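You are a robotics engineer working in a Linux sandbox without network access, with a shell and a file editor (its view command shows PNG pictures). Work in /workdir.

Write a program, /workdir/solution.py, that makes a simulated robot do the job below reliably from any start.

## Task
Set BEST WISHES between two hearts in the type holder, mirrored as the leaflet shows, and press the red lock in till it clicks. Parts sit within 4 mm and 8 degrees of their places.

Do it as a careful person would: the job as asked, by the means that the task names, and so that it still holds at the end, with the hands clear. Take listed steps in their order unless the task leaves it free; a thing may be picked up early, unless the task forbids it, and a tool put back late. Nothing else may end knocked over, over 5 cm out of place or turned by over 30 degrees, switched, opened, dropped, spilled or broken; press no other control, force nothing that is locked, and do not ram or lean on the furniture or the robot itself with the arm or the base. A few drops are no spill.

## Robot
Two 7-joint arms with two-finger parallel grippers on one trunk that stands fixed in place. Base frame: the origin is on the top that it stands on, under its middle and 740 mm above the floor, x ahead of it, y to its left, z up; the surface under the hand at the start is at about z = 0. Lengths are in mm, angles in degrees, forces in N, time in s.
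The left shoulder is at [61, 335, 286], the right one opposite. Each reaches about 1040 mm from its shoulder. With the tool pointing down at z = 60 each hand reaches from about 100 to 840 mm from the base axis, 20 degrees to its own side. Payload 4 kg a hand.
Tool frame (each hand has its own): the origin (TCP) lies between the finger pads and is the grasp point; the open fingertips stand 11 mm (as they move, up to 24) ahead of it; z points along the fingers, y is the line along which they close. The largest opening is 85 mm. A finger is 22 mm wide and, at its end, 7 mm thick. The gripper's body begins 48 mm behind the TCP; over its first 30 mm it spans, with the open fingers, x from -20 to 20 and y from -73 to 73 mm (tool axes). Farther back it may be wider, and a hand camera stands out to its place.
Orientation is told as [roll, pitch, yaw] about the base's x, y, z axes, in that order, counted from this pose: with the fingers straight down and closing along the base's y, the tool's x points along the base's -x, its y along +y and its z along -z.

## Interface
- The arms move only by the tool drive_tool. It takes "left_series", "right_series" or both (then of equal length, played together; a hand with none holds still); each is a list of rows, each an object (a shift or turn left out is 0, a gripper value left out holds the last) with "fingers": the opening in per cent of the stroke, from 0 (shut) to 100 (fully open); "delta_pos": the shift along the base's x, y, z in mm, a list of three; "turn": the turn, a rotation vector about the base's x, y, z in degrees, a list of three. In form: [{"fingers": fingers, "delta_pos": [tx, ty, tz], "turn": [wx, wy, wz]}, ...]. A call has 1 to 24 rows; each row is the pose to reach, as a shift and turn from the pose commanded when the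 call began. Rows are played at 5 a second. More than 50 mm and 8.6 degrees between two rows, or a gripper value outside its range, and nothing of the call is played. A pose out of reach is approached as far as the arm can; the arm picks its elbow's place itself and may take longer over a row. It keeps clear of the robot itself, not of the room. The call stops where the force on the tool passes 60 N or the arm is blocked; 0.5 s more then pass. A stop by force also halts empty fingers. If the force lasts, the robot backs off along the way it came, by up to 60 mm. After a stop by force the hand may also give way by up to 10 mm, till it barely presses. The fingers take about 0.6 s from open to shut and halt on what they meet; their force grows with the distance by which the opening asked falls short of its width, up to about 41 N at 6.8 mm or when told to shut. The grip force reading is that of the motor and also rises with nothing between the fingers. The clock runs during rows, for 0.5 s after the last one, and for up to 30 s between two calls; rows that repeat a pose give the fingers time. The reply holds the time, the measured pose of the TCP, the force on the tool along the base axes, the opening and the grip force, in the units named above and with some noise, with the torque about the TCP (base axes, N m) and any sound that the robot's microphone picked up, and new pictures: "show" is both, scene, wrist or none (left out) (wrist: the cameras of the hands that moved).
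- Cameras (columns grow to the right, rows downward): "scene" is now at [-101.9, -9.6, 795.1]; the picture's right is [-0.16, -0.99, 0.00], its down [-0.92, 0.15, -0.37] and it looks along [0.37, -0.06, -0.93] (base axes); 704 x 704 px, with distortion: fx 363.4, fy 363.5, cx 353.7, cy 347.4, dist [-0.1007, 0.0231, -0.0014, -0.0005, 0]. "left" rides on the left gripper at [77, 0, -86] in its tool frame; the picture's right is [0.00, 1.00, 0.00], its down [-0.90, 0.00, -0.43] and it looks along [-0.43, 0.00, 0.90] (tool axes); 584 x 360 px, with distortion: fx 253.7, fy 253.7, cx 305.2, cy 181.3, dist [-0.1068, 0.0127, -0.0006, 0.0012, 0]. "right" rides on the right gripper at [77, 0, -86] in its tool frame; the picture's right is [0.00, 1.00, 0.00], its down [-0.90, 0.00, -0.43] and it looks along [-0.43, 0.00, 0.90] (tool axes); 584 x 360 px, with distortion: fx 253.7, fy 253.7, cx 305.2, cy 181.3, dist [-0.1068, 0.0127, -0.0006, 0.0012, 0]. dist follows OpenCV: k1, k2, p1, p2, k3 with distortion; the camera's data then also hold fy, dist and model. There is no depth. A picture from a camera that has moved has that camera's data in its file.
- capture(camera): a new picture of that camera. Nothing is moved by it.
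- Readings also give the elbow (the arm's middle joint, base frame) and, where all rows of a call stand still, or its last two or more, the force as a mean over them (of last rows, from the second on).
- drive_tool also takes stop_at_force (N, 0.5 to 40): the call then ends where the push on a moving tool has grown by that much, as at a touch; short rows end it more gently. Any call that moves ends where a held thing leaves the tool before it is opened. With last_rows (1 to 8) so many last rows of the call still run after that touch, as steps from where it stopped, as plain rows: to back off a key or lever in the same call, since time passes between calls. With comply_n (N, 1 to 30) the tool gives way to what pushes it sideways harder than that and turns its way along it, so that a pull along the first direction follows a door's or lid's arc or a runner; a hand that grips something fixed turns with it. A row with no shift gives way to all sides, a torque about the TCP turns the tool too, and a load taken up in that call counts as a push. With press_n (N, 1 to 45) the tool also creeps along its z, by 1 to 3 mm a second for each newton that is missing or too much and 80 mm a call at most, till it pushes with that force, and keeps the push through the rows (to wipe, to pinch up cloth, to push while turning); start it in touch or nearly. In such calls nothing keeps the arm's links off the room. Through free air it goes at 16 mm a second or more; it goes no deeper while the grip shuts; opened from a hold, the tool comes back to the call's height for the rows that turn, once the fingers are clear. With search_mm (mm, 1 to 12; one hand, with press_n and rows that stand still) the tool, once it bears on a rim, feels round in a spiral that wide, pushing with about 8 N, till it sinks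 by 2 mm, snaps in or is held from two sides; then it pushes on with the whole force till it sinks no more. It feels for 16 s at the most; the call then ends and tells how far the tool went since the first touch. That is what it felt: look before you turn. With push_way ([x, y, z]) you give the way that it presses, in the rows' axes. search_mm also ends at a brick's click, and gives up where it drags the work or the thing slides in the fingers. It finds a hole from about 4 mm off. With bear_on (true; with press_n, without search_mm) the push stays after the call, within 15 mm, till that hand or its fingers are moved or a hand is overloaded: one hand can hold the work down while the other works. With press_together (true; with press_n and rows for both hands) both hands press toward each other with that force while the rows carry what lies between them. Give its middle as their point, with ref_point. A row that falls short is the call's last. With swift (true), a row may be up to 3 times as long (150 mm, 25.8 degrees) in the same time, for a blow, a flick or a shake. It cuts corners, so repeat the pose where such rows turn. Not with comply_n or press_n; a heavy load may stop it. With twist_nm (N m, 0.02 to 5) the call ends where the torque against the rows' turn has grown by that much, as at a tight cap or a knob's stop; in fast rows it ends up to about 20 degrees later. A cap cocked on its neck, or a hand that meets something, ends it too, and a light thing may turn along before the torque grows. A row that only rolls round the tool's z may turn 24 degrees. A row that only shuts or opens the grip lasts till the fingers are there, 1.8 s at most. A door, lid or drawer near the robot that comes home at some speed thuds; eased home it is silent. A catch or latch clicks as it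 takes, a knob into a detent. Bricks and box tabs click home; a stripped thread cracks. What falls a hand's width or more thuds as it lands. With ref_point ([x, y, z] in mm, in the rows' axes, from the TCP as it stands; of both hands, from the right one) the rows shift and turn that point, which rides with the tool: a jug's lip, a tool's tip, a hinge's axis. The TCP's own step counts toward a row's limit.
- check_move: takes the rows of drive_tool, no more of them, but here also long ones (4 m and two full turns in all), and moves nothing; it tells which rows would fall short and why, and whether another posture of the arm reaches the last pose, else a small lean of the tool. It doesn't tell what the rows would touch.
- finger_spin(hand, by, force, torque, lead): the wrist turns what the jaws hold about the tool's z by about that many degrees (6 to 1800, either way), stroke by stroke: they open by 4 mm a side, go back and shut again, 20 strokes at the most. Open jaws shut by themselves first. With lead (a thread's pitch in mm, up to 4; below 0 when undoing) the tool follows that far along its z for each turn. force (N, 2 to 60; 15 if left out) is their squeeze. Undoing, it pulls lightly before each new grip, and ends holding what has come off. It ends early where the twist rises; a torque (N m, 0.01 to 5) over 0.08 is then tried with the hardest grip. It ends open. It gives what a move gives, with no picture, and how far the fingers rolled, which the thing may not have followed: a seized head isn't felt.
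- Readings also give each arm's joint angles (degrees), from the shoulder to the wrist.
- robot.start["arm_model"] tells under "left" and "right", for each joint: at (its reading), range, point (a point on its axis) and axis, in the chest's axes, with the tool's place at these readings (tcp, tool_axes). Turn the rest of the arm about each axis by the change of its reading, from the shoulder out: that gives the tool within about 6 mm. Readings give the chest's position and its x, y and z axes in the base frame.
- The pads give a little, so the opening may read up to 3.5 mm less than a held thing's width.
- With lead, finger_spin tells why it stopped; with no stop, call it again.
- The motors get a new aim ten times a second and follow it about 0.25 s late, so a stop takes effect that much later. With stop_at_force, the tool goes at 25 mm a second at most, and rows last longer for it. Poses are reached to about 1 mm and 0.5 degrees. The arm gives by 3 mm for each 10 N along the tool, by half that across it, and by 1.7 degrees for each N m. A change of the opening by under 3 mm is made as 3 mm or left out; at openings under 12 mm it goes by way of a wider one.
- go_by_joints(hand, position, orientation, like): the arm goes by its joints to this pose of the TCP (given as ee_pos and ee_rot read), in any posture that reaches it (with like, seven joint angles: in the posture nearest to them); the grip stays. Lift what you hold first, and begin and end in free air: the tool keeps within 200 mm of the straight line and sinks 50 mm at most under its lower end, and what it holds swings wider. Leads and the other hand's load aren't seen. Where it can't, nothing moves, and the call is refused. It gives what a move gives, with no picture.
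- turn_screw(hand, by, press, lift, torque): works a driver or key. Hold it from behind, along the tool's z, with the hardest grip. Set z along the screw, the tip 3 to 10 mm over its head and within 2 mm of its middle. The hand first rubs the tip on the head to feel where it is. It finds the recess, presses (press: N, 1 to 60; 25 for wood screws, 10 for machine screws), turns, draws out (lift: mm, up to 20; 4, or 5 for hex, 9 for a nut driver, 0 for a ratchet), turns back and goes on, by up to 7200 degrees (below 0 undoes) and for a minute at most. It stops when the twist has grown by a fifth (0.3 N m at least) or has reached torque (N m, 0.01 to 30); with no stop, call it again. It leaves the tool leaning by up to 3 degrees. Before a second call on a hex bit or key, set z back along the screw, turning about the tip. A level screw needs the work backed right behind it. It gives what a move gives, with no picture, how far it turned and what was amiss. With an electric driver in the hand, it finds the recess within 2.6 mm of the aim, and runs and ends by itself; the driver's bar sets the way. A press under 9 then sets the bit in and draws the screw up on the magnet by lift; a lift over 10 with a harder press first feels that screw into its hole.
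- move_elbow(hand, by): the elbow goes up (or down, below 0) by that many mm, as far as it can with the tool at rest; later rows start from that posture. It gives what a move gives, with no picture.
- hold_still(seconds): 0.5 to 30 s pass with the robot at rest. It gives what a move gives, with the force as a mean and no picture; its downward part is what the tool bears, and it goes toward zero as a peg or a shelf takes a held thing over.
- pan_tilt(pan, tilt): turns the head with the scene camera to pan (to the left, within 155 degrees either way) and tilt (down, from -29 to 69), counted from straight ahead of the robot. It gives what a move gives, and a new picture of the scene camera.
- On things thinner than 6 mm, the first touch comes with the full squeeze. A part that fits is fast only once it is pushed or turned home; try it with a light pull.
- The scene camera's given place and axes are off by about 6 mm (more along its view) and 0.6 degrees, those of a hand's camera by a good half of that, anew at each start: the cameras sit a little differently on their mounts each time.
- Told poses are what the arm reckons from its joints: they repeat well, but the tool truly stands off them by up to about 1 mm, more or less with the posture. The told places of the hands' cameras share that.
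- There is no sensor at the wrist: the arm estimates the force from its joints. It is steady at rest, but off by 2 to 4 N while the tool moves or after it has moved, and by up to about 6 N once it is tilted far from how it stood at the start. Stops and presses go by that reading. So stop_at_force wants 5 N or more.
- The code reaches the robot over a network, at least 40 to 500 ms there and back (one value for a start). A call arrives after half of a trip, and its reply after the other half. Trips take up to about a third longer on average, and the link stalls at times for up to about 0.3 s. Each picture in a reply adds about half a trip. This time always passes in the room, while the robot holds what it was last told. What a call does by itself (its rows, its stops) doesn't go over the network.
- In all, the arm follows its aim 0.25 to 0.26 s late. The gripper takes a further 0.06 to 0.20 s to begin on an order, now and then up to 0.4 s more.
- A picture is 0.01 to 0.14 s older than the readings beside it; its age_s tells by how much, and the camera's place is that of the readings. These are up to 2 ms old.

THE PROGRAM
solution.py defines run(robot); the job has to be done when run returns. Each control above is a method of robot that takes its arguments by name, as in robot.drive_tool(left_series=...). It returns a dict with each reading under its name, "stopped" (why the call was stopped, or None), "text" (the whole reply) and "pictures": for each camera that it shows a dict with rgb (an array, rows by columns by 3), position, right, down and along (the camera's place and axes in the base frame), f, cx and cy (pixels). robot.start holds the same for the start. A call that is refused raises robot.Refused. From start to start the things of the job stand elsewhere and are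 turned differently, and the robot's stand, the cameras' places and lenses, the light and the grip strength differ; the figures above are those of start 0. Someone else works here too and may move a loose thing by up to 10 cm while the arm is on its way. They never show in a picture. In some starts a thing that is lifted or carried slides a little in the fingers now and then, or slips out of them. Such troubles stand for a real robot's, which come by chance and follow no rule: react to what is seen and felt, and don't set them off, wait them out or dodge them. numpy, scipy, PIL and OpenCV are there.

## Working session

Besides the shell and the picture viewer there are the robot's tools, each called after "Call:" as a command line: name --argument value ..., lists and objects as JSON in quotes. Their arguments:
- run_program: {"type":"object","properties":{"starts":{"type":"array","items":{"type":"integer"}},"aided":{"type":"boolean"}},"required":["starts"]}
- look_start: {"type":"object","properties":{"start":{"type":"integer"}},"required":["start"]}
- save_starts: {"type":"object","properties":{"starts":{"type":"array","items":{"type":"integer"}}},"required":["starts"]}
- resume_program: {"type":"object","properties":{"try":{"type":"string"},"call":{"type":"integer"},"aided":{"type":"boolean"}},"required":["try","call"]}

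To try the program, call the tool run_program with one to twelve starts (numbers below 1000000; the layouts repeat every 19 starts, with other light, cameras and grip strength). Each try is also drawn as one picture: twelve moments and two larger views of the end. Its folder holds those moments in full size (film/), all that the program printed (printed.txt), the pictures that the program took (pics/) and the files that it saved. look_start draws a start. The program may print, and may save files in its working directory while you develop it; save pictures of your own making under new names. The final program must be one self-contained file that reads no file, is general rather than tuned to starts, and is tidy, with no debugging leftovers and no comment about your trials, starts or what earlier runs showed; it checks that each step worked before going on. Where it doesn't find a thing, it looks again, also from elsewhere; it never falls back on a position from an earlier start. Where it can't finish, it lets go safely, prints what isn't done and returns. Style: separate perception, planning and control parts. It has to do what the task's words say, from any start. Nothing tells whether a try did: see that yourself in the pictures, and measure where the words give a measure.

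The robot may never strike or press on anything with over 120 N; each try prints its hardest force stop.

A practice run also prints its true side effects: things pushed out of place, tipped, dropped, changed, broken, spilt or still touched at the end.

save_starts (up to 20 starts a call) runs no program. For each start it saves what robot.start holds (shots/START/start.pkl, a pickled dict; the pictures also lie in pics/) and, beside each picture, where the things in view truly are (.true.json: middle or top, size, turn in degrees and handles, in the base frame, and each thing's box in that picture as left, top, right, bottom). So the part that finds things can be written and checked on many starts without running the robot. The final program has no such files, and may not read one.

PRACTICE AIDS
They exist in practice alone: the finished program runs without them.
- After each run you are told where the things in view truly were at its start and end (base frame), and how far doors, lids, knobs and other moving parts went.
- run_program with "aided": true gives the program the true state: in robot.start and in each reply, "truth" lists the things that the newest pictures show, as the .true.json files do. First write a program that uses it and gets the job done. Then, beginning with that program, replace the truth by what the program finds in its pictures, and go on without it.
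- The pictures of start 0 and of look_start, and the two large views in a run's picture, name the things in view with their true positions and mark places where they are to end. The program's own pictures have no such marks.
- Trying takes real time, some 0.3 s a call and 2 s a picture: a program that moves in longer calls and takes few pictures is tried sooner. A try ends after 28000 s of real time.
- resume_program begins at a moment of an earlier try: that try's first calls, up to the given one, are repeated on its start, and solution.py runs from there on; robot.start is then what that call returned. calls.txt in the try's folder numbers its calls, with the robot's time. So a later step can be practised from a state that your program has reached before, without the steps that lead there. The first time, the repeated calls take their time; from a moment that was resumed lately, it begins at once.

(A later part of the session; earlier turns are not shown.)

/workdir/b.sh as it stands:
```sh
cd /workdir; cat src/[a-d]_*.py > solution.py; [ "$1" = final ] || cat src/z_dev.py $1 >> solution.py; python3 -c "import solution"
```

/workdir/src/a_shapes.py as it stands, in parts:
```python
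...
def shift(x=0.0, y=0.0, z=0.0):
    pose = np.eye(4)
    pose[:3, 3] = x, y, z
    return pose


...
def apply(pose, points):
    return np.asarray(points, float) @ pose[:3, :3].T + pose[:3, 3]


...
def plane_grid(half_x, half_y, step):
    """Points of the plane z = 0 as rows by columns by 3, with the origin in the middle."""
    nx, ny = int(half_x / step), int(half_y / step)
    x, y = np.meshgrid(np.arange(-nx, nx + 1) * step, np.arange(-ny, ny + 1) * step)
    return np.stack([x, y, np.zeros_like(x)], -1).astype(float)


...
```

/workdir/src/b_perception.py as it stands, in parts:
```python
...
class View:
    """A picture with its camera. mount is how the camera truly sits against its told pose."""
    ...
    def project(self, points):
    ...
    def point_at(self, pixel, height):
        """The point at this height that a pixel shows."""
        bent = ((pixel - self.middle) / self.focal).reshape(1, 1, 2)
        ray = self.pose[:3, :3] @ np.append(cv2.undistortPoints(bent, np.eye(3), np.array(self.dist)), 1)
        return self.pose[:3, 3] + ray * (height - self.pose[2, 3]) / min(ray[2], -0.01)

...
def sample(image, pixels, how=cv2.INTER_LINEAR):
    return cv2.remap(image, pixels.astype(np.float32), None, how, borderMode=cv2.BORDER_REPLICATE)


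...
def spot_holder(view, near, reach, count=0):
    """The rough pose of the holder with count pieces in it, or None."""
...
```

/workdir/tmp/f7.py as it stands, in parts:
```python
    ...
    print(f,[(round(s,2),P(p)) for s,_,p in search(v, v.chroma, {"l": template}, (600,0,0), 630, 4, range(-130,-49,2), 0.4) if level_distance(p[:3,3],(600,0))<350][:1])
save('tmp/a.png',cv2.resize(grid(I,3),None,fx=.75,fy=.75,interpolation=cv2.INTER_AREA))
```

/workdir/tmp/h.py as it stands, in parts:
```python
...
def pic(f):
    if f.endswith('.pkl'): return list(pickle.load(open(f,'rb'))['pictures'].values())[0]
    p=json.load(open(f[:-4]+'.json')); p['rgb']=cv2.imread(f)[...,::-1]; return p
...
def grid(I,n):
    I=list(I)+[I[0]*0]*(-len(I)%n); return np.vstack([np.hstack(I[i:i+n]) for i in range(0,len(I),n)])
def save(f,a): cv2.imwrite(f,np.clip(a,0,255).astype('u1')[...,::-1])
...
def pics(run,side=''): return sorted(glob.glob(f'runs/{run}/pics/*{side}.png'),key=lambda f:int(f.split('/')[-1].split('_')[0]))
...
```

Call:
run_program --starts '[32,1021,4,8,37]'

```text
start 32: the program ran to its end; ended at 204 s after 83 calls; force stops 0; side effects: none; picture: runs/026_start32/film.png
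truly, at the start (base frame, mm): type holder middle [300.0, -52.0, 11.0], turned -94.0 degrees; heart type middle [398.0, -282.0, 18.0], turned -66.0 degrees; letter b type middle [243.0, 247.0, 18.0], turned -97.0 degrees; letter e type middle [436.0, -379.0, 18.0], turned -69.0 degrees; letter s type middle [240.0, 195.0, 18.0], turned -88.0 degrees; letter t type middle [417.0, -331.0, 18.0], turned -71.0 degrees; word space middle [246.0, 298.0, 16.0], turned -90.0 degrees; letter w type middle [298.0, 140.0, 18.0], turned -97.0 degrees; letter i type middle [399.0, -449.0, 18.0], turned -69.0 degrees; letter s type middle [306.0, 295.0, 18.0], turned -88.0 degrees; letter h type middle [361.0, -352.0, 18.0], turned -71.0 degrees; letter e type middle [300.0, 192.0, 18.0], turned -90.0 degrees; letter s type middle [342.0, -304.0, 18.0], turned -73.0 degrees; heart type middle [238.0, 143.0, 18.0], turned -93.0 degrees; spring lock middle [455.0, -427.0, 22.0], turned -69.0 degrees; leaflet middle [586.0, 32.0, 133.0], turned -82.0 degrees
truly, at the end (base frame, mm): type holder middle [300.0, -52.0, 11.0], turned -94.0 degrees; heart type middle [398.0, -282.0, 18.0], turned -66.0 degrees; letter b type middle [243.0, 247.0, 18.0], turned -97.0 degrees; letter e type middle [436.0, -379.0, 18.0], turned -69.0 degrees; letter s type middle [240.0, 195.0, 18.0], turned -88.0 degrees; letter t type middle [417.0, -331.0, 18.0], turned -71.0 degrees; word space middle [246.0, 298.0, 16.0], turned -90.0 degrees; letter w type middle [298.0, 140.0, 18.0], turned -97.0 degrees; letter i type middle [399.0, -449.0, 18.0], turned -69.0 degrees; letter s type middle [306.0, 295.0, 18.0], turned -88.0 degrees; letter h type middle [361.0, -352.0, 18.0], turned -71.0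 degrees; letter e type middle [300.0, 192.0, 18.0], turned -90.0 degrees; letter s type middle [342.0, -304.0, 18.0], turned -73.0 degrees; heart type middle [238.0, 143.0, 18.0], turned -93.0 degrees; spring lock middle [455.0, -427.0, 22.0], turned -69.0 degrees; letter a type middle [303.0, 244.0, 18.0], turned -88.0 degrees
L [493, 13, -82] H True C [[402, -363]] | L [493, 13, -82] H True C [[270, 219], [400, -359]] | L [493, 17, -82] H False C [[400, -359]] | L [493, 17, -82] H False C [[402, -363]] | L [493, 17, -82] H False C [[400, -368]] | L [491, 25, -82] H True C [[273, 215], [398, -365]] | missing {}
t 200

start 1021: the program ran to its end; ended at 214 s after 93 calls; force stops 0; side effects: none; picture: runs/026_start1021/film.png
truly, at the start (base frame, mm): type holder middle [336.0, -85.0, 11.0], turned 154.0 degrees; heart type middle [243.0, -293.0, 18.0], turned -50.0 degrees; letter b type middle [299.0, 261.0, 18.0], turned -100.0 degrees; letter e type middle [305.0, -376.0, 18.0], turned -53.0 degrees; letter s type middle [293.0, 209.0, 18.0], turned -91.0 degrees; letter t type middle [274.0, -335.0, 18.0], turned -55.0 degrees; word space middle [305.0, 312.0, 16.0], turned -93.0 degrees; letter w type middle [348.0, 151.0, 18.0], turned -100.0 degrees; letter i type middle [288.0, -454.0, 18.0], turned -53.0 degrees; letter s type middle [364.0, 306.0, 18.0], turned -91.0 degrees; letter h type middle [226.0, -370.0, 18.0], turned -55.0 degrees; letter e type middle [353.0, 203.0, 18.0], turned -93.0 degrees; letter s type middle [195.0, -329.0, 18.0], turned -57.0 degrees; heart type middle [288.0, 157.0, 18.0], turned -96.0 degrees; spring lock middle [336.0, -418.0, 22.0], turned -53.0 degrees; letter a type middle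 [359.0, 254.0, 18.0], turned -91.0 degrees
truly, at the end (base frame, mm): type holder middle [336.0, -85.0, 11.0], turned 154.0 degrees; heart type middle [243.0, -293.0, 18.0], turned -50.0 degrees; letter b type middle [299.0, 261.0, 18.0], turned -100.0 degrees; letter e type middle [305.0, -376.0, 18.0], turned -53.0 degrees; letter s type middle [293.0, 209.0, 18.0], turned -91.0 degrees; letter t type middle [274.0, -335.0, 18.0], turned -55.0 degrees; word space middle [305.0, 312.0, 16.0], turned -93.0 degrees; letter w type middle [348.0, 151.0, 18.0], turned -100.0 degrees; letter i type middle [288.0, -454.0, 18.0], turned -53.0 degrees; letter s type middle [364.0, 306.0, 18.0], turned -91.0 degrees; letter h type middle [226.0, -370.0, 18.0], turned -55.0 degrees; letter e type middle [353.0, 203.0, 18.0], turned -93.0 degrees; letter s type middle [195.0, -329.0, 18.0], turned -57.0 degrees; heart type middle [288.0, 157.0, 18.0], turned -96.0 degrees; spring lock middle [336.0, -418.0, 22.0], turned -53.0 degrees; type case middle [266.0, -373.0, 6.0], turned -53.0 degrees
L [544, -53, -98] H True C [[322, 228]] | L [548, -53, -98] H True C [[322, 228]] | L [545, -49, -98] H True C [[322, 228]] | L [545, -49, -98] H True C [] | L [545, -49, -98] H True C [[264, -377]] | L [542, -58, -96] H True C [[325, 224], [265, -371]] | missing {}
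t 211

start 4: the program ran to its end; ended at 257 s after 120 calls; force stops 0; side effects: none; picture: runs/026_start4/film.png
truly, at the start (base frame, mm): type holder middle [349.0, -98.0, 11.0], turned -178.0 degrees; heart type middle [263.0, -320.0, 18.0], turned -50.0 degrees; letter b type middle [381.0, 197.0, 18.0], turned -73.0 degrees; letter e type middle [325.0, -404.0, 18.0], turned -53.0 degrees; letter s type middle [400.0, 148.0, 18.0], turned -64.0 degrees; letter t type middle [294.0, -362.0, 18.0], turned -55.0 degrees; word space middle [362.0, 245.0, 16.0], turned -66.0 degrees; letter w type middle [474.0, 121.0, 18.0], turned -73.0 degrees; letter i type middle [308.0, -481.0, 18.0], turned -53.0 degrees; letter s type middle [418.0, 267.0, 18.0], turned -64.0 degrees; letter h type middle [246.0, -398.0, 18.0], turned -55.0 degrees; letter e type middle [456.0, 170.0, 18.0], turned -66.0 degrees; letter s type middle [214.0, -356.0, 18.0], turned -57.0 degrees; heart type middle [418.0, 100.0, 18.0], turned -69.0 degrees; spring lock middle [356.0, -445.0, 22.0], turned -53.0 degrees; leaflet middle [667.0, -192.0, 133.0], turned -90.0 degrees
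truly, at the end (base frame, mm): type holder middle [342.0, -185.0, 11.0], turned 177.0 degrees; heart type middle [263.0, -320.0, 18.0], turned -50.0 degrees; letter b type middle [381.0, 197.0, 18.0], turned -73.0 degrees; letter e type middle [325.0, -404.0, 18.0], turned -53.0 degrees; letter s type middle [400.0, 148.0, 18.0], turned -64.0 degrees; letter t type middle [294.0, -362.0, 18.0], turned -55.0 degrees; word space middle [362.0, 245.0, 16.0], turned -66.0 degrees; letter w type middle [474.0, 121.0, 18.0], turned -73.0 degrees; letter i type middle [308.0, -481.0, 18.0], turned -53.0 degrees; letter s type middle [418.0, 267.0, 18.0], turned -64.0 degrees; letter h type middle [246.0, -398.0, 18.0], turned -55.0 degrees; letter e type middle [456.0, 170.0, 18.0], turned -66.0 degrees; letter s type middle [214.0, -356.0, 18.0], turned -57.0 degrees; heart type middle [418.0, 100.0, 18.0], turned -69.0 degrees; spring lock middle [356.0, -445.0, 22.0], turned -53.0 degrees; letter o type middle [277.0, -440.0, 18.0], turned -55.0 degrees
L [568, -200, -90] H True C [[416, 178]] | L [568, -204, -90] H True C [[415, 181]] | L [568, -200, -90] H True C [[415, 181]] | L [568, -192, -90] H True C [[416, 178]] | L [568, -192, -90] H True C [[284, -397]] | L [564, -192, -90] H True C [[415, 181], [282, -393]] | missing {}
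t 257

start 8: the program ran to its end; ended at 205 s after 79 calls; force stops 0; side effects: none; picture: runs/026_start8/film.png
truly, at the start (base frame, mm): type holder middle [272.0, 73.0, 11.0], turned -25.0 degrees; heart type middle [342.0, -155.0, 18.0], turned -86.0 degrees; letter b type middle [441.0, 379.0, 18.0], turned -95.0 degrees; letter e type middle [343.0, -259.0, 18.0], turned -89.0 degrees; letter s type middle [440.0, 327.0, 18.0], turned -86.0 degrees; letter t type middle [342.0, -207.0, 18.0], turned -91.0 degrees; word space middle [442.0, 431.0, 16.0], turned -88.0 degrees; letter w type middle [499.0, 274.0, 18.0], turned -95.0 degrees; letter i type middle [283.0, -312.0, 18.0], turned -89.0 degrees; letter s type middle [502.0, 430.0, 18.0], turned -86.0 degrees; letter h type middle [282.0, -208.0, 18.0], turned -91.0 degrees; letter e type middle [500.0, 326.0, 18.0], turned -88.0 degrees; letter s type middle [282.0, -156.0, 18.0], turned -93.0 degrees; heart type middle [439.0, 275.0, 18.0], turned -91.0 degrees; spring lock middle [343.0, -311.0, 22.0], turned -89.0 degrees; letter a type middle [501.0, 378.0, 18.0], turned -86.0 degrees
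truly, at the end (base frame, mm): type holder middle [272.0, 73.0, 11.0], turned -25.0 degrees; heart type middle [342.0, -155.0, 18.0], turned -86.0 degrees; letter b type middle [441.0, 379.0, 18.0], turned -95.0 degrees; letter e type middle [343.0, -259.0, 18.0], turned -89.0 degrees; letter s type middle [440.0, 327.0, 18.0], turned -86.0 degrees; letter t type middle [342.0, -207.0, 18.0], turned -91.0 degrees; word space middle [442.0, 431.0, 16.0], turned -88.0 degrees; letter w type middle [499.0, 274.0, 18.0], turned -95.0 degrees; letter i type middle [283.0, -312.0, 18.0], turned -89.0 degrees; letter s type middle [502.0, 430.0, 18.0], turned -86.0 degrees; letter h type middle [282.0, -208.0, 18.0], turned -91.0 degrees; letter e type middle [500.0, 326.0, 18.0], turned -88.0 degrees; letter s type middle [282.0, -156.0, 18.0], turned -93.0 degrees; heart type middle [439.0, 275.0, 18.0], turned -91.0 degrees; spring lock middle [343.0, -311.0, 22.0], turned -89.0 degrees; letter o type middle [283.0, -260.0, 18.0], turned -91.0 degrees
L None H True C [[470, 356], [310, -230]] | L [571, 102, -94] H True C [[470, 356], [310, -230]] | L None H False C [[470, 356], [310, -230]] | L None H False C [[466, 344]] | L None H False C [[306, -234]] | L None H True C [[306, -234], [462, 344]] | missing {}
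t 201

start 37: the program ran to its end; ended at 114 s after 45 calls; force stops 0; side effects: none; picture: runs/026_start37/film.png
truly, at the start (base frame, mm): type holder middle [279.0, -26.0, 11.0], turned -82.0 degrees; heart type middle [255.0, -250.0, 18.0], turned -59.0 degrees; letter b type middle [391.0, 296.0, 18.0], turned -104.0 degrees; letter e type middle [304.0, -342.0, 18.0], turned -62.0 degrees; letter s type middle [382.0, 244.0, 18.0], turned -95.0 degrees; letter t type middle [279.0, -296.0, 18.0], turned -64.0 degrees; word space middle [400.0, 347.0, 16.0], turned -97.0 degrees; letter w type middle [432.0, 183.0, 18.0], turned -104.0 degrees; letter i type middle [275.0, -416.0, 18.0], turned -62.0 degrees; letter s type middle [459.0, 337.0, 18.0], turned -95.0 degrees; letter h type middle [226.0, -324.0, 18.0], turned -64.0 degrees; letter e type middle [441.0, 234.0, 18.0], turned -97.0 degrees; letter s type middle [202.0, -279.0, 18.0], turned -66.0 degrees; heart type middle [373.0, 193.0, 18.0], turned -100.0 degrees; spring lock middle [328.0, -388.0, 22.0], turned -62.0 degrees; leaflet middle [548.0, -110.0, 133.0], turned -94.0 degrees
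truly, at the end (base frame, mm): type holder middle [187.0, -5.0, 11.0], turned -78.0 degrees; heart type middle [255.0, -250.0, 18.0], turned -59.0 degrees; letter b type middle [391.0, 296.0, 18.0], turned -104.0 degrees; letter e type middle [304.0, -342.0, 18.0], turned -62.0 degrees; letter s type middle [382.0, 244.0, 18.0], turned -95.0 degrees; letter t type middle [279.0, -296.0, 18.0], turned -64.0 degrees; word space middle [400.0, 347.0, 16.0], turned -97.0 degrees; letter w type middle [432.0, 183.0, 18.0], turned -104.0 degrees; letter i type middle [275.0, -416.0, 18.0], turned -62.0 degrees; letter h type middle [226.0, -324.0, 18.0], turned -64.0 degrees; letter s type middle [202.0, -279.0, 18.0], turned -66.0 degrees; heart type middle [373.0, 193.0, 18.0], turned -100.0 degrees; spring lock middle [328.0, -388.0, 22.0], turned -62.0 degrees; type case middle [416.0, 265.0, 6.0], turned -100.0 degrees; leaflet middle [548.0, -110.0, 133.0], turned -94.0 degrees; type case middle [265.0, -333.0, 6.0], turned -62.0 degrees
L [446, -134, -94] H False C [[409, 266]] | L [446, -142, -94] H True C [[409, 266], [261, -328]] | L [446, -138, -94] H False C [[409, 266]] | L [451, -127, -92] H False C [[413, 265]] | L [451, -122, -94] H False C [[268, -329]] | L [451, -126, -94] H True C [[413, 265], [268, -329]] | [0 t=113] the left camera's views of the holder do not agree; missing {'heart': 2, 'B': 1, 'E': 2, 'S': 3, 'T': 1, 'word space': 1, 'W': 1, 'I': 1, 'H': 1, 'lock': 1, 'A': 1, 'O': 1}
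t 113
```

```bash
cd /workdir && grep -vE '^\s*[0-9.]+ [lr] ' runs/026_start37/log.txt | tr -s ' ' | cut -c1-200 | tail -12; tail -3 runs/026_start37/calls.txt; sh b.sh
```

```text
 look left look_from<calibrate<take_stock 9
 look left look_from<calibrate<take_stock 10
 look left look_from<calibrate<take_stock 11
 look left look_from<calibrate<take_stock 12
 spot [238.37 -30.34 0. -81. ]
 holder [233.74 -27.45 0. -90.71] [ 0.01 -0. 0. -0.01]
 holder None None
 holder None None
 holder None None
 mount None
TROUBLE 0 the left camera's views of the holder do not agree
STEP done w 0
43 112.7 s drive_tool
44 112.8 s capture
45 113.9 s capture
```

Call:
resume_program --try "026_start37" --call 43

```text
start 37: the program ran to its end; ended at 803 s after 362 calls; force stops 0; side effects: none; picture: runs/027_start37/film.png
truly, at the start (base frame, mm): type holder middle [279.0, -26.0, 11.0], turned -82.0 degrees; heart type middle [255.0, -250.0, 18.0], turned -59.0 degrees; letter b type middle [391.0, 296.0, 18.0], turned -104.0 degrees; letter e type middle [304.0, -342.0, 18.0], turned -62.0 degrees; letter s type middle [382.0, 244.0, 18.0], turned -95.0 degrees; letter t type middle [279.0, -296.0, 18.0], turned -64.0 degrees; word space middle [400.0, 347.0, 16.0], turned -97.0 degrees; letter w type middle [432.0, 183.0, 18.0], turned -104.0 degrees; letter i type middle [275.0, -416.0, 18.0], turned -62.0 degrees; letter s type middle [459.0, 337.0, 18.0], turned -95.0 degrees; letter h type middle [226.0, -324.0, 18.0], turned -64.0 degrees; letter e type middle [441.0, 234.0, 18.0], turned -97.0 degrees; letter s type middle [202.0, -279.0, 18.0], turned -66.0 degrees; heart type middle [373.0, 193.0, 18.0], turned -100.0 degrees; spring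 lock middle [328.0, -388.0, 22.0], turned -62.0 degrees; leaflet middle [548.0, -110.0, 133.0], turned -94.0 degrees
truly, at the end (base frame, mm): type holder middle [187.0, -5.0, 11.0], turned -78.0 degrees; heart type middle [135.0, 58.0, 24.0], turned -78.0 degrees; letter b type middle [166.0, -90.0, 24.0], turned -78.0 degrees; letter e type middle [141.0, 30.0, 24.0], turned -78.0 degrees; letter s type middle [147.0, 2.0, 24.0], turned -78.0 degrees; letter t type middle [159.0, -52.0, 24.0], turned -78.0 degrees; word space middle [156.0, -39.0, 22.0], turned -78.0 degrees; letter w type middle [152.0, -23.0, 24.0], turned -78.0 degrees; letter i type middle [149.0, -9.0, 24.0], turned -78.0 degrees; letter s type middle [161.0, -65.0, 24.0], turned -78.0 degrees; letter h type middle [144.0, 16.0, 24.0], turned -78.0 degrees; letter e type middle [164.0, -78.0, 24.0], turned -78.0 degrees; letter s type middle [139.0, 42.0, 24.0], turned -78.0 degrees; heart type middle [170.0, -107.0, 24.0], turned -78.0 degrees; spring lock middle [131.0, 80.0, 28.0], turned -78.0 degrees; letter o type middle [251.0, -370.0, 18.0], turned -64.0 degrees
(put 15) The line is set and the lock has clicked.
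t 803
```

```bash
cd /workdir && sh b.sh final && cp solution.py old/final_v2.py && cp src/*.py old/src5/ && md5sum solution.py && grep -n "pan_tilt\|dev\b\|open(" solution.py; sed -n '/def wide_views/,/def calibrate/p' solution.py
```

```text
9e31eb59bc1c3875328aa641e5eb184a  solution.py
    def wide_views(self):
        """Views of much of the table, from the hands held high. In every other round the scene
        camera's comes first, if that camera is near enough to place things well."""
        if self.rounds % 2:
            self.body.go_to_rest()
            with suppress(self.robot.Refused):
                scene = View(self.robot.capture(camera="scene")["pictures"]["scene"])
                if level_distance(scene.pose[:3, 3], WORK_MIDDLE) < scene.pose[2, 3] < 1200:
                    yield scene
        for x, y in ((410, 0), (320, 200), (430, 130), (430, -180), (330, -280), (300, -60)):
            view = self.body.look_from([level(x, y, 400, yaw) @ POINT_DOWN for yaw in (0, 30, -30, 90, -90)],
                                       self.body.nearest_to((x, y)))
            if view:
                yield view

    def find_furniture(self):
        """Find the holder, the cases and the leaflet roughly."""
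        holder, cases, leaflet = None, [], None
        for view in self.wide_views():
            if leaflet is None:
                leaflet = spot_leaflet(view, (600, 0), 350)
            if holder is None:
                holder = spot_holder(view, WORK_MIDDLE, 550, self.world.count)
            cases += [case for case in spot_cases(view, WORK_MIDDLE, 700)
                      if view.shows(apply(case @ CASE_BLOCKS[0], CUBE)).mean() > 0.7
                      and all(distance(case, other) > 130 for other in cases)]
            if holder is not None and len(cases) >= 2 and leaflet is not None:
                break
        if holder is None:
            raise Trouble("the type holder is nowhere to be seen")
        self.world.holder, self.world.cases = holder, cases
        if leaflet is not None:
            self.world.leaflet = leaflet

    def calibrate(self, arm):
```

Call:
run_program --starts '[41,42,43,44,45,46,47,48,49,50,51,52]'

```text
start 41: the program ran to its end; ended at 892 s after 415 calls; force stops 0; side effects: none; picture: runs/028_start41/film.png
truly, at the start (base frame, mm): type holder middle [324.0, -29.0, 11.0], turned -41.0 degrees; heart type middle [367.0, -230.0, 18.0], turned -82.0 degrees; letter b type middle [277.0, 301.0, 18.0], turned -93.0 degrees; letter e type middle [376.0, -334.0, 18.0], turned -85.0 degrees; letter s type middle [278.0, 249.0, 18.0], turned -84.0 degrees; letter t type middle [372.0, -282.0, 18.0], turned -87.0 degrees; word space middle [276.0, 353.0, 16.0], turned -86.0 degrees; letter w type middle [338.0, 198.0, 18.0], turned -93.0 degrees; letter i type middle [321.0, -391.0, 18.0], turned -85.0 degrees; letter s type middle [336.0, 354.0, 18.0], turned -84.0 degrees; letter h type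 middle [312.0, -287.0, 18.0], turned -87.0 degrees; letter e type middle [338.0, 250.0, 18.0], turned -86.0 degrees; letter s type middle [307.0, -235.0, 18.0], turned -89.0 degrees; heart type middle [278.0, 197.0, 18.0], turned -89.0 degrees; spring lock middle [381.0, -385.0, 22.0], turned -85.0 degrees; leaflet middle [644.0, -123.0, 133.0], turned -86.0 degrees
truly, at the end (base frame, mm): type holder middle [324.0, -29.0, 11.0], turned -40.0 degrees; heart type middle [244.0, -11.0, 24.0], turned -41.0 degrees; letter b type middle [359.0, -109.0, 24.0], turned -40.0 degrees; letter e type middle [266.0, -30.0, 24.0], turned -40.0 degrees; letter s type middle [287.0, -48.0, 24.0], turned -40.0 degrees; letter t type middle [329.0, -84.0, 24.0], turned -40.0 degrees; word space middle [319.0, -75.0, 22.0], turned -40.0 degrees; letter w type middle [307.0, -65.0, 24.0], turned -40.0 degrees; letter i type middle [296.0, -55.0, 24.0], turned -40.0 degrees; letter s type middle [340.0, -93.0, 24.0], turned -40.0 degrees; letter h type middle [276.0, -39.0, 24.0], turned -40.0 degrees; letter e type middle [349.0, -101.0, 24.0], turned -40.0 degrees; letter s type middle [256.0, -21.0, 24.0], turned -40.0 degrees; heart type middle [372.0, -120.0, 24.0], turned -40.0 degrees; spring lock middle [227.0, 4.0, 28.0], turned -41.0 degrees; letter o type middle [316.0, -339.0, 18.0], turned -87.0 degrees
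The line is set and the lock has clicked.

start 42: the program ran to its end; ended at 978 s after 428 calls; force stops 0; side effects: none; picture: runs/028_start42/film.png
truly, at the start (base frame, mm): type holder middle [349.0, -98.0, 11.0], turned -178.0 degrees; heart type middle [263.0, -320.0, 18.0], turned -50.0 degrees; letter b type middle [381.0, 197.0, 18.0], turned -73.0 degrees; letter e type middle [325.0, -404.0, 18.0], turned -53.0 degrees; letter s type middle [400.0, 148.0, 18.0], turned -64.0 degrees; letter t type middle [294.0, -362.0, 18.0], turned -55.0 degrees; word space middle [362.0, 245.0, 16.0], turned -66.0 degrees; letter w type middle [474.0, 121.0, 18.0], turned -73.0 degrees; letter i type middle [308.0, -481.0, 18.0], turned -53.0 degrees; letter s type middle [418.0, 267.0, 18.0], turned -64.0 degrees; letter h type middle [246.0, -398.0, 18.0], turned -55.0 degrees; letter e type middle [456.0, 170.0, 18.0], turned -66.0 degrees; letter s type middle [214.0, -356.0, 18.0], turned -57.0 degrees; heart type middle [418.0, 100.0, 18.0], turned -69.0 degrees; spring lock middle [356.0, -445.0, 22.0], turned -53.0 degrees; leaflet middle [667.0, -192.0, 133.0], turned -90.0 degrees
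truly, at the end (base frame, mm): type holder middle [350.0, -98.0, 11.0], turned -178.0 degrees; heart type middle [421.0, -58.0, 24.0], turned -178.0 degrees; letter b type middle [269.0, -62.0, 24.0], turned -178.0 degrees; letter e type middle [392.0, -58.0, 24.0], turned -178.0 degrees; letter s type middle [364.0, -59.0, 24.0], turned -178.0 degrees; letter t type middle [308.0, -61.0, 24.0], turned -178.0 degrees; word space middle [321.0, -60.0, 22.0], turned -178.0 degrees; letter w type middle [337.0, -60.0, 24.0], turned -178.0 degrees; letter i type middle [353.0, -60.0, 24.0], turned -178.0 degrees; letter s type middle [294.0, -61.0, 24.0], turned -178.0 degrees; letter h type middle [378.0, -59.0, 24.0], turned -178.0 degrees; letter e type middle [282.0, -62.0, 24.0], turned -178.0 degrees; letter s type middle [405.0, -58.0, 24.0], turned -178.0 degrees; heart type middle [253.0, -63.0, 24.0], turned -178.0 degrees; spring lock middle [443.0, -57.0, 28.0], turned -178.0 degrees; letter o type middle [277.0, -440.0, 18.0], turned -55.0 degrees
The line is set and the lock has clicked.

start 43: the program ran to its end; ended at 632 s after 311 calls; force stops 0; side effects: none; picture: runs/028_start43/film.png
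truly, at the start (base frame, mm): type holder middle [363.0, -79.0, 11.0], turned 178.0 degrees; heart type middle [295.0, -244.0, 18.0], turned -58.0 degrees; letter b type middle [331.0, 189.0, 18.0], turned -110.0 degrees; letter e type middle [345.0, -335.0, 18.0], turned -61.0 degrees; letter s type middle [317.0, 139.0, 18.0], turned -101.0 degrees; letter t type middle [320.0, -290.0, 18.0], turned -63.0 degrees; word space middle [345.0, 239.0, 16.0], turned -103.0 degrees; letter w type middle [360.0, 72.0, 18.0], turned -110.0 degrees; letter i type middle [318.0, -410.0, 18.0], turned -61.0 degrees; letter s type middle [402.0, 222.0, 18.0], turned -101.0 degrees; letter h type middle [267.0, -319.0, 18.0], turned -63.0 degrees; letter e type middle [374.0, 122.0, 18.0], turned -103.0 degrees; letter s type middle [242.0, -273.0, 18.0], turned -65.0 degrees; heart type middle [302.0, 88.0, 18.0], turned -106.0 degrees; spring lock middle [370.0, -381.0, 22.0], turned -61.0 degrees; letter a type middle [388.0, 172.0, 18.0], turned -101.0 degrees
truly, at the end (base frame, mm): type holder middle [363.0, -80.0, 11.0], turned 178.0 degrees; heart type middle [437.0, -44.0, 24.0], turned 178.0 degrees; letter b type middle [285.0, -39.0, 24.0], turned 178.0 degrees; letter e type middle [408.0, -43.0, 24.0], turned 179.0 degrees; letter s type middle [379.0, -42.0, 24.0], turned 178.0 degrees; letter t type middle [324.0, -40.0, 24.0], turned 178.0 degrees; word space middle [337.0, -40.0, 22.0], turned 178.0 degrees; letter w type middle [353.0, -41.0, 24.0], turned 178.0 degrees; letter i type middle [368.0, -41.0, 24.0], turned 178.0 degrees; letter s type middle [310.0, -40.0, 24.0], turned 178.0 degrees; letter h type middle [394.0, -42.0, 24.0], turned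 179.0 degrees; letter e type middle [298.0, -39.0, 24.0], turned 178.0 degrees; letter s type middle [420.0, -43.0, 24.0], turned 179.0 degrees; heart type middle [268.0, -38.0, 24.0], turned 178.0 degrees; spring lock middle [459.0, -44.0, 28.0], turned 178.0 degrees; letter o type middle [292.0, -364.0, 18.0], turned -63.0 degrees
The line is set and the lock has clicked.

start 44: the program ran to its end; ended at 869 s after 419 calls; force stops 0; side effects: none; picture: runs/028_start44/film.png
truly, at the start (base frame, mm): type holder middle [213.0, -66.0, 11.0], turned 12.0 degrees; heart type middle [308.0, -251.0, 18.0], turned -89.0 degrees; letter b type middle [325.0, 279.0, 18.0], turned -110.0 degrees; letter e type middle [304.0, -355.0, 18.0], turned -92.0 degrees; letter s type middle [311.0, 229.0, 18.0], turned -101.0 degrees; letter t type middle [306.0, -303.0, 18.0], turned -94.0 degrees; word space middle [339.0, 329.0, 16.0], turned -103.0 degrees; letter w type middle [355.0, 163.0, 18.0], turned -110.0 degrees; letter i type middle [242.0, -405.0, 18.0], turned -92.0 degrees; letter s type middle [397.0, 313.0, 18.0], turned -101.0 degrees; letter h type middle [246.0, -301.0, 18.0], turned -94.0 degrees; letter e type middle [369.0, 213.0, 18.0], turned -103.0 degrees; letter s type middle [248.0, -249.0, 18.0], turned -96.0 degrees; heart type middle [297.0, 179.0, 18.0], turned -106.0 degrees; spring lock middle [302.0, -407.0, 22.0], turned -92.0 degrees; type case middle [275.0, -328.0, 6.0], turned -92.0 degrees
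truly, at the end (base frame, mm): type holder middle [213.0, -66.0, 11.0], turned 12.0 degrees; heart type middle [149.0, -118.0, 24.0], turned 11.0 degrees; letter b type middle [298.0, -88.0, 24.0], turned 11.0 degrees; letter e type middle [177.0, -112.0, 24.0], turned 12.0 degrees; letter s type middle [205.0, -107.0, 24.0], turned 12.0 degrees; letter t type middle [259.0, -95.0, 24.0], turned 11.0 degrees; word space middle [247.0, -98.0, 22.0], turned 11.0 degrees; letter w type middle [231.0, -101.0, 24.0], turned 11.0 degrees; letter i type middle [216.0, -104.0, 24.0], turned 12.0 degrees; letter s type middle [273.0, -93.0, 24.0], turned 11.0 degrees; letter h type middle [191.0, -110.0, 24.0], turned 12.0 degrees; letter e type middle [285.0, -90.0, 24.0], turned 11.0 degrees; letter s type middle [165.0, -115.0, 24.0], turned 12.0 degrees; heart type middle [314.0, -84.0, 24.0], turned 11.0 degrees; spring lock middle [128.0, -123.0, 28.0], turned 12.0 degrees; letter o type middle [244.0, -353.0, 18.0], turned -94.0 degrees
The line is set and the lock has clicked.

start 45: the program ran to its end; ended at 896 s after 388 calls; force stops 0; side effects: none; picture: runs/028_start45/film.png
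truly, at the start (base frame, mm): type holder middle [291.0, -35.0, 11.0], turned -146.0 degrees; heart type middle [374.0, -227.0, 18.0], turned -69.0 degrees; letter b type middle [185.0, 282.0, 18.0], turned -89.0 degrees; letter e type middle [406.0, -326.0, 18.0], turned -72.0 degrees; letter s type middle [189.0, 230.0, 18.0], turned -80.0 degrees; letter t type middle [390.0, -277.0, 18.0], turned -74.0 degrees; word space middle [181.0, 334.0, 16.0], turned -82.0 degrees; letter w type middle [253.0, 183.0, 18.0], turned -89.0 degrees; letter i type middle [365.0, -394.0, 18.0], turned -72.0 degrees; letter s type middle [240.0, 339.0, 18.0], turned -80.0 degrees; letter h type middle [333.0, -295.0, 18.0], turned -74.0 degrees; letter e type middle [249.0, 235.0, 18.0], turned -82.0 degrees; letter s type middle [317.0, -246.0, 18.0], turned -76.0 degrees; heart type middle [193.0, 178.0, 18.0], turned -85.0 degrees; spring lock middle [422.0, -375.0, 22.0], turned -72.0 degrees; leaflet middle [546.0, 53.0, 133.0], turned -89.0 degrees
truly, at the end (base frame, mm): type holder middle [291.0, -35.0, 11.0], turned -146.0 degrees; heart type middle [330.0, 37.0, 24.0], turned -146.0 degrees; letter b type middle [204.0, -48.0, 24.0], turned -146.0 degrees; letter e type middle [306.0, 21.0, 24.0], turned -146.0 degrees; letter s type middle [225.0, -34.0, 24.0], turned -146.0 degrees; letter t type middle [236.0, -26.0, 24.0], turned -146.0 degrees; word space middle [247.0, -19.0, 22.0], turned -146.0 degrees; letter w type middle [260.0, -10.0, 24.0], turned -146.0 degrees; letter i type middle [273.0, -1.0, 24.0], turned -146.0 degrees; letter s type middle [282.0, 5.0, 24.0], turned -146.0 degrees; letter h type middle [294.0, 13.0, 24.0], turned -146.0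 degrees; letter e type middle [215.0, -41.0, 24.0], turned -146.0 degrees; letter s type middle [316.0, 28.0, 24.0], turned -146.0 degrees; heart type middle [190.0, -57.0, 24.0], turned -146.0 degrees; spring lock middle [348.0, 49.0, 28.0], turned -146.0 degrees; letter o type middle [349.0, -345.0, 18.0], turned -74.0 degrees
The line is set and the lock has clicked.

start 46: the program ran to its end; ended at 826 s after 386 calls; force stops 0; side effects: none; picture: runs/028_start46/film.png
truly, at the start (base frame, mm): type holder middle [272.0, 73.0, 11.0], turned -25.0 degrees; heart type middle [342.0, -155.0, 18.0], turned -86.0 degrees; letter b type middle [441.0, 379.0, 18.0], turned -95.0 degrees; letter e type middle [343.0, -259.0, 18.0], turned -89.0 degrees; letter s type middle [440.0, 327.0, 18.0], turned -86.0 degrees; letter t type middle [342.0, -207.0, 18.0], turned -91.0 degrees; word space middle [442.0, 431.0, 16.0], turned -88.0 degrees; letter w type middle [499.0, 274.0, 18.0], turned -95.0 degrees; letter i type middle [283.0, -312.0, 18.0], turned -89.0 degrees; letter s type middle [502.0, 430.0, 18.0], turned -86.0 degrees; letter h type middle [282.0, -208.0, 18.0], turned -91.0 degrees; letter e type middle [500.0, 326.0, 18.0], turned -88.0 degrees; letter s type middle [282.0, -156.0, 18.0], turned -93.0 degrees; heart type middle [439.0, 275.0, 18.0], turned -91.0 degrees; spring lock middle [343.0, -311.0, 22.0], turned -89.0 degrees; letter a type middle [501.0, 378.0, 18.0], turned -86.0 degrees
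truly, at the end (base frame, mm): type holder middle [272.0, 73.0, 11.0], turned -25.0 degrees; heart type middle [190.0, 70.0, 24.0], turned -26.0 degrees; letter b type middle [327.0, 5.0, 24.0], turned -25.0 degrees; letter e type middle [216.0, 57.0, 24.0], turned -25.0 degrees; letter s type middle [241.0, 45.0, 24.0], turned -25.0 degrees; letter t type middle [291.0, 22.0, 24.0], turned -25.0 degrees; word space middle [279.0, 27.0, 22.0], turned -25.0 degrees; letter w type middle [265.0, 34.0, 24.0], turned -25.0 degrees; letter i type middle [251.0, 41.0, 24.0], turned -25.0 degrees; letter s type middle [304.0, 16.0, 24.0], turned -25.0 degrees; letter h type middle [228.0, 51.0, 24.0], turned -25.0 degrees; letter e type middle [315.0, 11.0, 24.0], turned -25.0 degrees; letter s type middle [204.0, 62.0, 24.0], turned -25.0 degrees; heart type middle [342.0, -2.0, 24.0], turned -25.0 degrees; spring lock middle [170.0, 79.0, 28.0], turned -25.0 degrees; letter a type middle [501.0, 378.0, 18.0], turned -86.0 degrees
Looking again: a piece slipped out of the left hand
Looking again: the heart is not where it was
The line is set and the lock has clicked.

start 47: the program ran to its end; ended at 1486 s after 733 calls; force stops 0; side effects: none; picture: runs/028_start47/film.png
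truly, at the start (base frame, mm): type holder middle [332.0, 31.0, 11.0], turned 1.0 degrees; heart type middle [350.0, -162.0, 18.0], turned -68.0 degrees; letter b type middle [210.0, 293.0, 18.0], turned -68.0 degrees; letter e type middle [384.0, -261.0, 18.0], turned -71.0 degrees; letter s type middle [233.0, 246.0, 18.0], turned -59.0 degrees; letter t type middle [367.0, -211.0, 18.0], turned -73.0 degrees; word space middle [187.0, 340.0, 16.0], turned -61.0 degrees; letter w type middle [310.0, 227.0, 18.0], turned -68.0 degrees; letter i type middle [344.0, -329.0, 18.0], turned -71.0 degrees; letter s type middle [240.0, 366.0, 18.0], turned -59.0 degrees; letter h type middle [310.0, -231.0, 18.0], turned -73.0 degrees; letter e type middle [287.0, 273.0, 18.0], turned -61.0 degrees; letter s type middle [294.0, -182.0, 18.0], turned -75.0 degrees; heart type middle [256.0, 200.0, 18.0], turned -64.0 degrees; spring lock middle [401.0, -310.0, 22.0], turned -71.0 degrees; leaflet middle [609.0, -41.0, 133.0], turned -93.0 degrees
truly, at the end (base frame, mm): type holder middle [332.0, 31.0, 11.0], turned 1.0 degrees; heart type middle [261.0, -9.0, 24.0], turned 1.0 degrees; letter b type middle [412.0, -6.0, 24.0], turned 1.0 degrees; letter e type middle [289.0, -8.0, 24.0], turned 1.0 degrees; letter s type middle [387.0, -6.0, 24.0], turned 1.0 degrees; letter t type middle [373.0, -6.0, 24.0], turned 1.0 degrees; word space middle [360.0, -7.0, 22.0], turned 1.0 degrees; letter w type middle [344.0, -7.0, 24.0], turned 1.0 degrees; letter i type middle [329.0, -8.0, 24.0], turned 1.0 degrees; letter s type middle [277.0, -9.0, 24.0], turned 1.0 degrees; letter h type middle [303.0, -8.0, 24.0], turned 1.0 degrees; letter e type middle [399.0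, -6.0, 24.0], turned 1.0 degrees; letter s type middle [318.0, -7.0, 24.0], turned 1.0 degrees; heart type middle [429.0, -6.0, 24.0], turned 1.0 degrees; spring lock middle [238.0, -9.0, 28.0], turned 1.0 degrees; letter a type middle [264.0, 320.0, 18.0], turned -59.0 degrees
Looking again: the T is not where it was
Looking again: the word space is not seen in its place
Looking again: a piece slipped out of the right hand
Looking again: a piece slipped out of the left hand
Looking again: a piece slipped out of the right hand
Looking again: a piece slipped out of the left hand
The line is set and the lock has clicked.

start 48: the program ran to its end; ended at 782 s after 393 calls; force stops 0; side effects: none; picture: runs/028_start48/film.png
truly, at the start (base frame, mm): type holder middle [376.0, -19.0, 11.0], turned 146.0 degrees; heart type middle [395.0, -253.0, 18.0], turned -57.0 degrees; letter b type middle [358.0, 286.0, 18.0], turned -77.0 degrees; letter e type middle [448.0, -343.0, 18.0], turned -60.0 degrees; letter s type middle [373.0, 236.0, 18.0], turned -68.0 degrees; letter t type middle [422.0, -298.0, 18.0], turned -62.0 degrees; word space middle [343.0, 335.0, 16.0], turned -70.0 degrees; letter w type middle [445.0, 203.0, 18.0], turned -77.0 degrees; letter i type middle [422.0, -418.0, 18.0], turned -60.0 degrees; letter s type middle [400.0, 353.0, 18.0], turned -68.0 degrees; letter h type middle [370.0, -328.0, 18.0], turned -62.0 degrees; letter e type middle [430.0, 253.0, 18.0], turned -70.0 degrees; letter s type middle [344.0, -283.0, 18.0], turned -64.0 degrees; heart type middle [387.0, 186.0, 18.0], turned -73.0 degrees; spring lock middle [474.0, -387.0, 22.0], turned -60.0 degrees; letter a type middle [415.0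, 303.0, 18.0], turned -68.0 degrees
truly, at the end (base frame, mm): type holder middle [376.0, -19.0, 11.0], turned 146.0 degrees; heart type middle [457.0, -28.0, 24.0], turned 146.0 degrees; letter b type middle [331.0, 57.0, 24.0], turned 146.0 degrees; letter e type middle [433.0, -12.0, 24.0], turned 146.0 degrees; letter s type middle [444.0, -19.0, 24.0], turned 146.0 degrees; letter t type middle [364.0, 35.0, 24.0], turned 146.0 degrees; word space middle [374.0, 27.0, 22.0], turned 146.0 degrees; letter w type middle [388.0, 19.0, 24.0], turned 146.0 degrees; letter i type middle [400.0, 11.0, 24.0], turned 146.0 degrees; letter s type middle [352.0, 43.0, 24.0], turned 146.0 degrees; letter h type middle [422.0, -4.0, 24.0], turned 146.0 degrees; letter e type middle [342.0, 50.0, 24.0], turned 146.0 degrees; letter s type middle [410.0, 4.0, 24.0], turned 146.0 degrees; heart type middle [317.0, 66.0, 24.0], turned 146.0 degrees; spring lock middle [476.0, -40.0, 28.0], turned 146.0 degrees; letter o type middle [396.0, -373.0, 18.0], turned -62.0 degrees
Looking again: a piece slipped out of the right hand
The line is set and the lock has clicked.

start 49: the program ran to its end; ended at 1054 s after 560 calls; force stops 0; side effects: none; picture: runs/028_start49/film.png
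truly, at the start (base frame, mm): type holder middle [335.0, -62.0, 11.0], turned 22.0 degrees; heart type middle [363.0, -256.0, 18.0], turned -69.0 degrees; letter b type middle [190.0, 217.0, 18.0], turned -99.0 degrees; letter e type middle [395.0, -355.0, 18.0], turned -72.0 degrees; letter s type middle [186.0, 166.0, 18.0], turned -90.0 degrees; letter t type middle [379.0, -306.0, 18.0], turned -74.0 degrees; word space middle [195.0, 269.0, 16.0], turned -92.0 degrees; letter w type middle [240.0, 108.0, 18.0], turned -99.0 degrees; letter i type middle [353.0, -423.0, 18.0], turned -72.0 degrees; letter s type middle [255.0, 263.0, 18.0], turned -90.0 degrees; letter h type middle [322.0, -324.0, 18.0], turned -74.0 degrees; letter e type middle [245.0, 160.0, 18.0], turned -92.0 degrees; letter s type middle [306.0, -274.0, 18.0], turned -76.0 degrees; heart type middle [181.0, 114.0, 18.0], turned -95.0 degrees; spring lock middle [411.0, -405.0, 22.0], turned -72.0 degrees; leaflet middle [605.0, -133.0, 133.0], turned -95.0 degrees
truly, at the end (base frame, mm): type holder middle [335.0, -61.0, 11.0], turned 22.0 degrees; heart type middle [438.0, -61.0, 24.0], turned 22.0 degrees; letter b type middle [423.0, -68.0, 24.0], turned 21.0 degrees; letter e type middle [309.0, -113.0, 24.0], turned 21.0 degrees; letter s type middle [297.0, -117.0, 24.0], turned 21.0 degrees; letter t type middle [386.0, -82.0, 24.0], turned 21.0 degrees; word space middle [374.0, -87.0, 22.0], turned 21.0 degrees; letter w type middle [359.0, -93.0, 24.0], turned 21.0 degrees; letter i type middle [345.0, -98.0, 24.0], turned 21.0 degrees; letter s type middle [335.0, -102.0, 24.0], turned 21.0 degrees; letter h type middle [322.0, -108.0, 24.0], turned 21.0 degrees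; letter e type middle [411.0, -72.0, 24.0], turned 21.0 degrees; letter s type middle [399.0, -77.0, 24.0], turned 21.0 degrees; heart type middle [282.0, -123.0, 24.0], turned 22.0 degrees; spring lock middle [261.0, -131.0, 28.0], turned 21.0 degrees; letter o type middle [338.0, -374.0, 18.0], turned -74.0 degrees
Looking again: a piece slipped out of the left hand
Looking again: a piece slipped out of the left hand
The line is set and the lock has clicked.

start 50: the program ran to its end; ended at 670 s after 326 calls; force stops 0; side effects: none; picture: runs/028_start50/film.png
truly, at the start (base frame, mm): type holder middle [348.0, -63.0, 11.0], turned 178.0 degrees; heart type middle [334.0, -259.0, 18.0], turned -73.0 degrees; letter b type middle [277.0, 229.0, 18.0], turned -60.0 degrees; letter e type middle [360.0, -360.0, 18.0], turned -76.0 degrees; letter s type middle [306.0, 186.0, 18.0], turned -51.0 degrees; letter t type middle [347.0, -310.0, 18.0], turned -78.0 degrees; word space middle [249.0, 272.0, 16.0], turned -53.0 degrees; letter w type middle [385.0, 176.0, 18.0], turned -60.0 degrees; letter i type middle [315.0, -425.0, 18.0], turned -76.0 degrees; letter s type middle [298.0, 306.0, 18.0], turned -51.0 degrees; letter h type middle [289.0, -325.0, 18.0], turned -78.0 degrees; letter e type middle [356.0, 219.0, 18.0], turned -53.0 degrees; letter s type middle [276.0, -274.0, 18.0], turned -80.0 degrees; heart type middle [335.0, 143.0, 18.0], turned -56.0 degrees; spring lock middle [373.0, -410.0, 22.0], turned -76.0 degrees; type case middle [325.0, -342.0, 6.0], turned -76.0 degrees
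truly, at the end (base frame, mm): type holder middle [348.0, -64.0, 11.0], turned 178.0 degrees; heart type middle [421.0, -29.0, 24.0], turned 178.0 degrees; letter b type middle [270.0, -22.0, 24.0], turned 178.0 degrees; letter e type middle [393.0, -27.0, 24.0], turned 178.0 degrees; letter s type middle [364.0, -26.0, 24.0], turned 178.0 degrees; letter t type middle [310.0, -24.0, 24.0], turned 178.0 degrees; word space middle [323.0, -24.0, 22.0], turned 178.0 degrees; letter w type middle [338.0, -25.0, 24.0], turned 178.0 degrees; letter i type middle [353.0, -25.0, 24.0], turned 178.0 degrees; letter s type middle [296.0, -23.0, 24.0], turned 178.0 degrees; letter h type middle [379.0, -27.0, 24.0], turned 178.0 degrees; letter e type middle [283.0, -23.0, 24.0], turned 178.0 degrees; letter s type middle [405.0, -28.0, 24.0], turned 178.0 degrees; heart type middle [254.0, -22.0, 24.0], turned 178.0 degrees; spring lock middle [444.0, -29.0, 28.0], turned 178.0 degrees; letter o type middle [302.0, -375.0, 18.0], turned -78.0 degrees
The line is set and the lock has clicked.

start 51: the program ran to its end; ended at 735 s after 344 calls; force stops 0; side effects: none; picture: runs/028_start51/film.png
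truly, at the start (base frame, mm): type holder middle [300.0, -52.0, 11.0], turned -94.0 degrees; heart type middle [398.0, -282.0, 18.0], turned -66.0 degrees; letter b type middle [243.0, 247.0, 18.0], turned -97.0 degrees; letter e type middle [436.0, -379.0, 18.0], turned -69.0 degrees; letter s type middle [240.0, 195.0, 18.0], turned -88.0 degrees; letter t type middle [417.0, -331.0, 18.0], turned -71.0 degrees; word space middle [246.0, 298.0, 16.0], turned -90.0 degrees; letter w type middle [298.0, 140.0, 18.0], turned -97.0 degrees; letter i type middle [399.0, -449.0, 18.0], turned -69.0 degrees; letter s type middle [306.0, 295.0, 18.0], turned -88.0 degrees; letter h type middle [361.0, -352.0, 18.0], turned -71.0 degrees; letter e type middle [300.0, 192.0, 18.0], turned -90.0 degrees; letter s type middle [342.0, -304.0, 18.0], turned -73.0 degrees; heart type middle [238.0, 143.0, 18.0], turned -93.0 degrees; spring lock middle [455.0, -427.0, 22.0], turned -69.0 degrees; leaflet middle [586.0, 32.0, 133.0], turned -82.0 degrees
truly, at the end (base frame, mm): type holder middle [246.0, -64.0, 11.0], turned -92.0 degrees; heart type middle [205.0, -158.0, 24.0], turned -92.0 degrees; letter b type middle [205.0, -142.0, 24.0], turned -92.0 degrees; letter e type middle [206.0, -129.0, 24.0], turned -92.0 degrees; letter s type middle [208.0, -47.0, 24.0], turned -92.0 degrees; letter t type middle [206.0, -102.0, 24.0], turned -92.0 degrees; word space middle [207.0, -89.0, 22.0], turned -92.0 degrees; letter w type middle [207.0, -73.0, 24.0], turned -92.0 degrees; letter i type middle [208.0, -58.0, 24.0], turned -92.0 degrees; letter s type middle [210.0, -6.0, 24.0], turned -92.0 degrees; letter h type middle [209.0, -33.0, 24.0], turned -92.0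 degrees; letter e type middle [209.0, -19.0, 24.0], turned -92.0 degrees; letter s type middle [206.0, -116.0, 24.0], turned -92.0 degrees; heart type middle [210.0, 10.0, 24.0], turned -92.0 degrees; spring lock middle [211.0, 32.0, 28.0], turned -92.0 degrees; letter o type middle [380.0, -401.0, 18.0], turned -71.0 degrees
Looking again: the left camera's views of the holder do not agree
The line is set and the lock has clicked.

start 52: the program ran to its end; ended at 787 s after 375 calls; force stops 0; side effects: none; picture: runs/028_start52/film.png
truly, at the start (base frame, mm): type holder middle [336.0, -85.0, 11.0], turned 154.0 degrees; heart type middle [243.0, -293.0, 18.0], turned -50.0 degrees; letter b type middle [299.0, 261.0, 18.0], turned -100.0 degrees; letter e type middle [305.0, -376.0, 18.0], turned -53.0 degrees; letter s type middle [293.0, 209.0, 18.0], turned -91.0 degrees; letter t type middle [274.0, -335.0, 18.0], turned -55.0 degrees; word space middle [305.0, 312.0, 16.0], turned -93.0 degrees; letter w type middle [348.0, 151.0, 18.0], turned -100.0 degrees; letter i type middle [288.0, -454.0, 18.0], turned -53.0 degrees; letter s type middle [364.0, 306.0, 18.0], turned -91.0 degrees; letter h type middle [226.0, -370.0, 18.0], turned -55.0 degrees; letter e type middle [353.0, 203.0, 18.0], turned -93.0 degrees; letter s type middle [195.0, -329.0, 18.0], turned -57.0 degrees; heart type middle [288.0, 157.0, 18.0], turned -96.0 degrees; spring lock middle [336.0, -418.0, 22.0], turned -53.0 degrees; leaflet middle [642.0, -58.0, 133.0], turned -98.0 degrees
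truly, at the end (base frame, mm): type holder middle [336.0, -86.0, 11.0], turned 154.0 degrees; heart type middle [418.0, -84.0, 24.0], turned 154.0 degrees; letter b type middle [282.0, -16.0, 24.0], turned 154.0 degrees; letter e type middle [392.0, -71.0, 24.0], turned 154.0 degrees; letter s type middle [367.0, -58.0, 24.0], turned 154.0 degrees; letter t type middle [318.0, -34.0, 24.0], turned 154.0 degrees; word space middle [329.0, -40.0, 22.0], turned 154.0 degrees; letter w type middle [343.0, -47.0, 24.0], turned 154.0 degrees; letter i type middle [357.0, -54.0, 24.0], turned 154.0 degrees; letter s type middle [305.0, -27.0, 24.0], turned 154.0 degrees; letter h type middle [380.0, -64.0, 24.0], turned 154.0 degrees; letter e type middle [294.0, -22.0, 24.0], turned 154.0 degrees; letter s type middle [404.0, -76.0, 24.0], turned 154.0 degrees; heart type middle [267.0, -9.0, 24.0], turned 154.0 degrees; spring lock middle [438.0, -93.0, 28.0], turned 154.0 degrees; letter o type middle [257.0, -412.0, 18.0], turned -55.0 degrees
The line is set and the lock has clicked.
```

```bash
cd /workdir && ls runs/028_start47 && cat > tmp/v1.py <<'EOF'
from h import *
I=[]
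for d in sorted(glob.glob(f'runs/{sys.argv[1]}_start*'),key=lambda d:int(d.split('start')[1])):
    r=d[5:]; best=None
    for f in [f for f in pics(r) if 'scene' not in f][-3:]:
        v=View(pic(f)); c=v.point_at(v.middle,20)
        if v.pose[2,3]<200: continue
        H=spot_holder(v,c[:2],280,14)
        if H is not None: best=(v,H)
    v,H=best
    a=sample(v.rgb,v.project(apply(H@shift(z=33),plane_grid(125,24,0.38)[::-1])),cv2.INTER_CUBIC).copy()
    cv2.putText(a,r.split('start')[1],(3,16),0,.55,(0,0,255),2); I.append(a)
save('tmp/a.png',grid(I,2))
EOF
python3 tmp/v1.py 028; python3 - <<'EOF'
import cv2
a=cv2.imread('/workdir/runs/026_start32/pics/'+sorted(f for f in __import__('os').listdir('/workdir/runs/026_start32/pics') if f.endswith('left.png'))[0])
cv2.imwrite('/workdir/tmp/b.png',cv2.resize(cv2.imread('/workdir/runs/023_start1027/pics/007_scene.png')[90:240,225:430],None,fx=4.5,fy=4.5,interpolation=cv2.INTER_CUBIC))
EOF
```

```text
calls.txt
film
film.png
pics
printed.txt
solution.py
```

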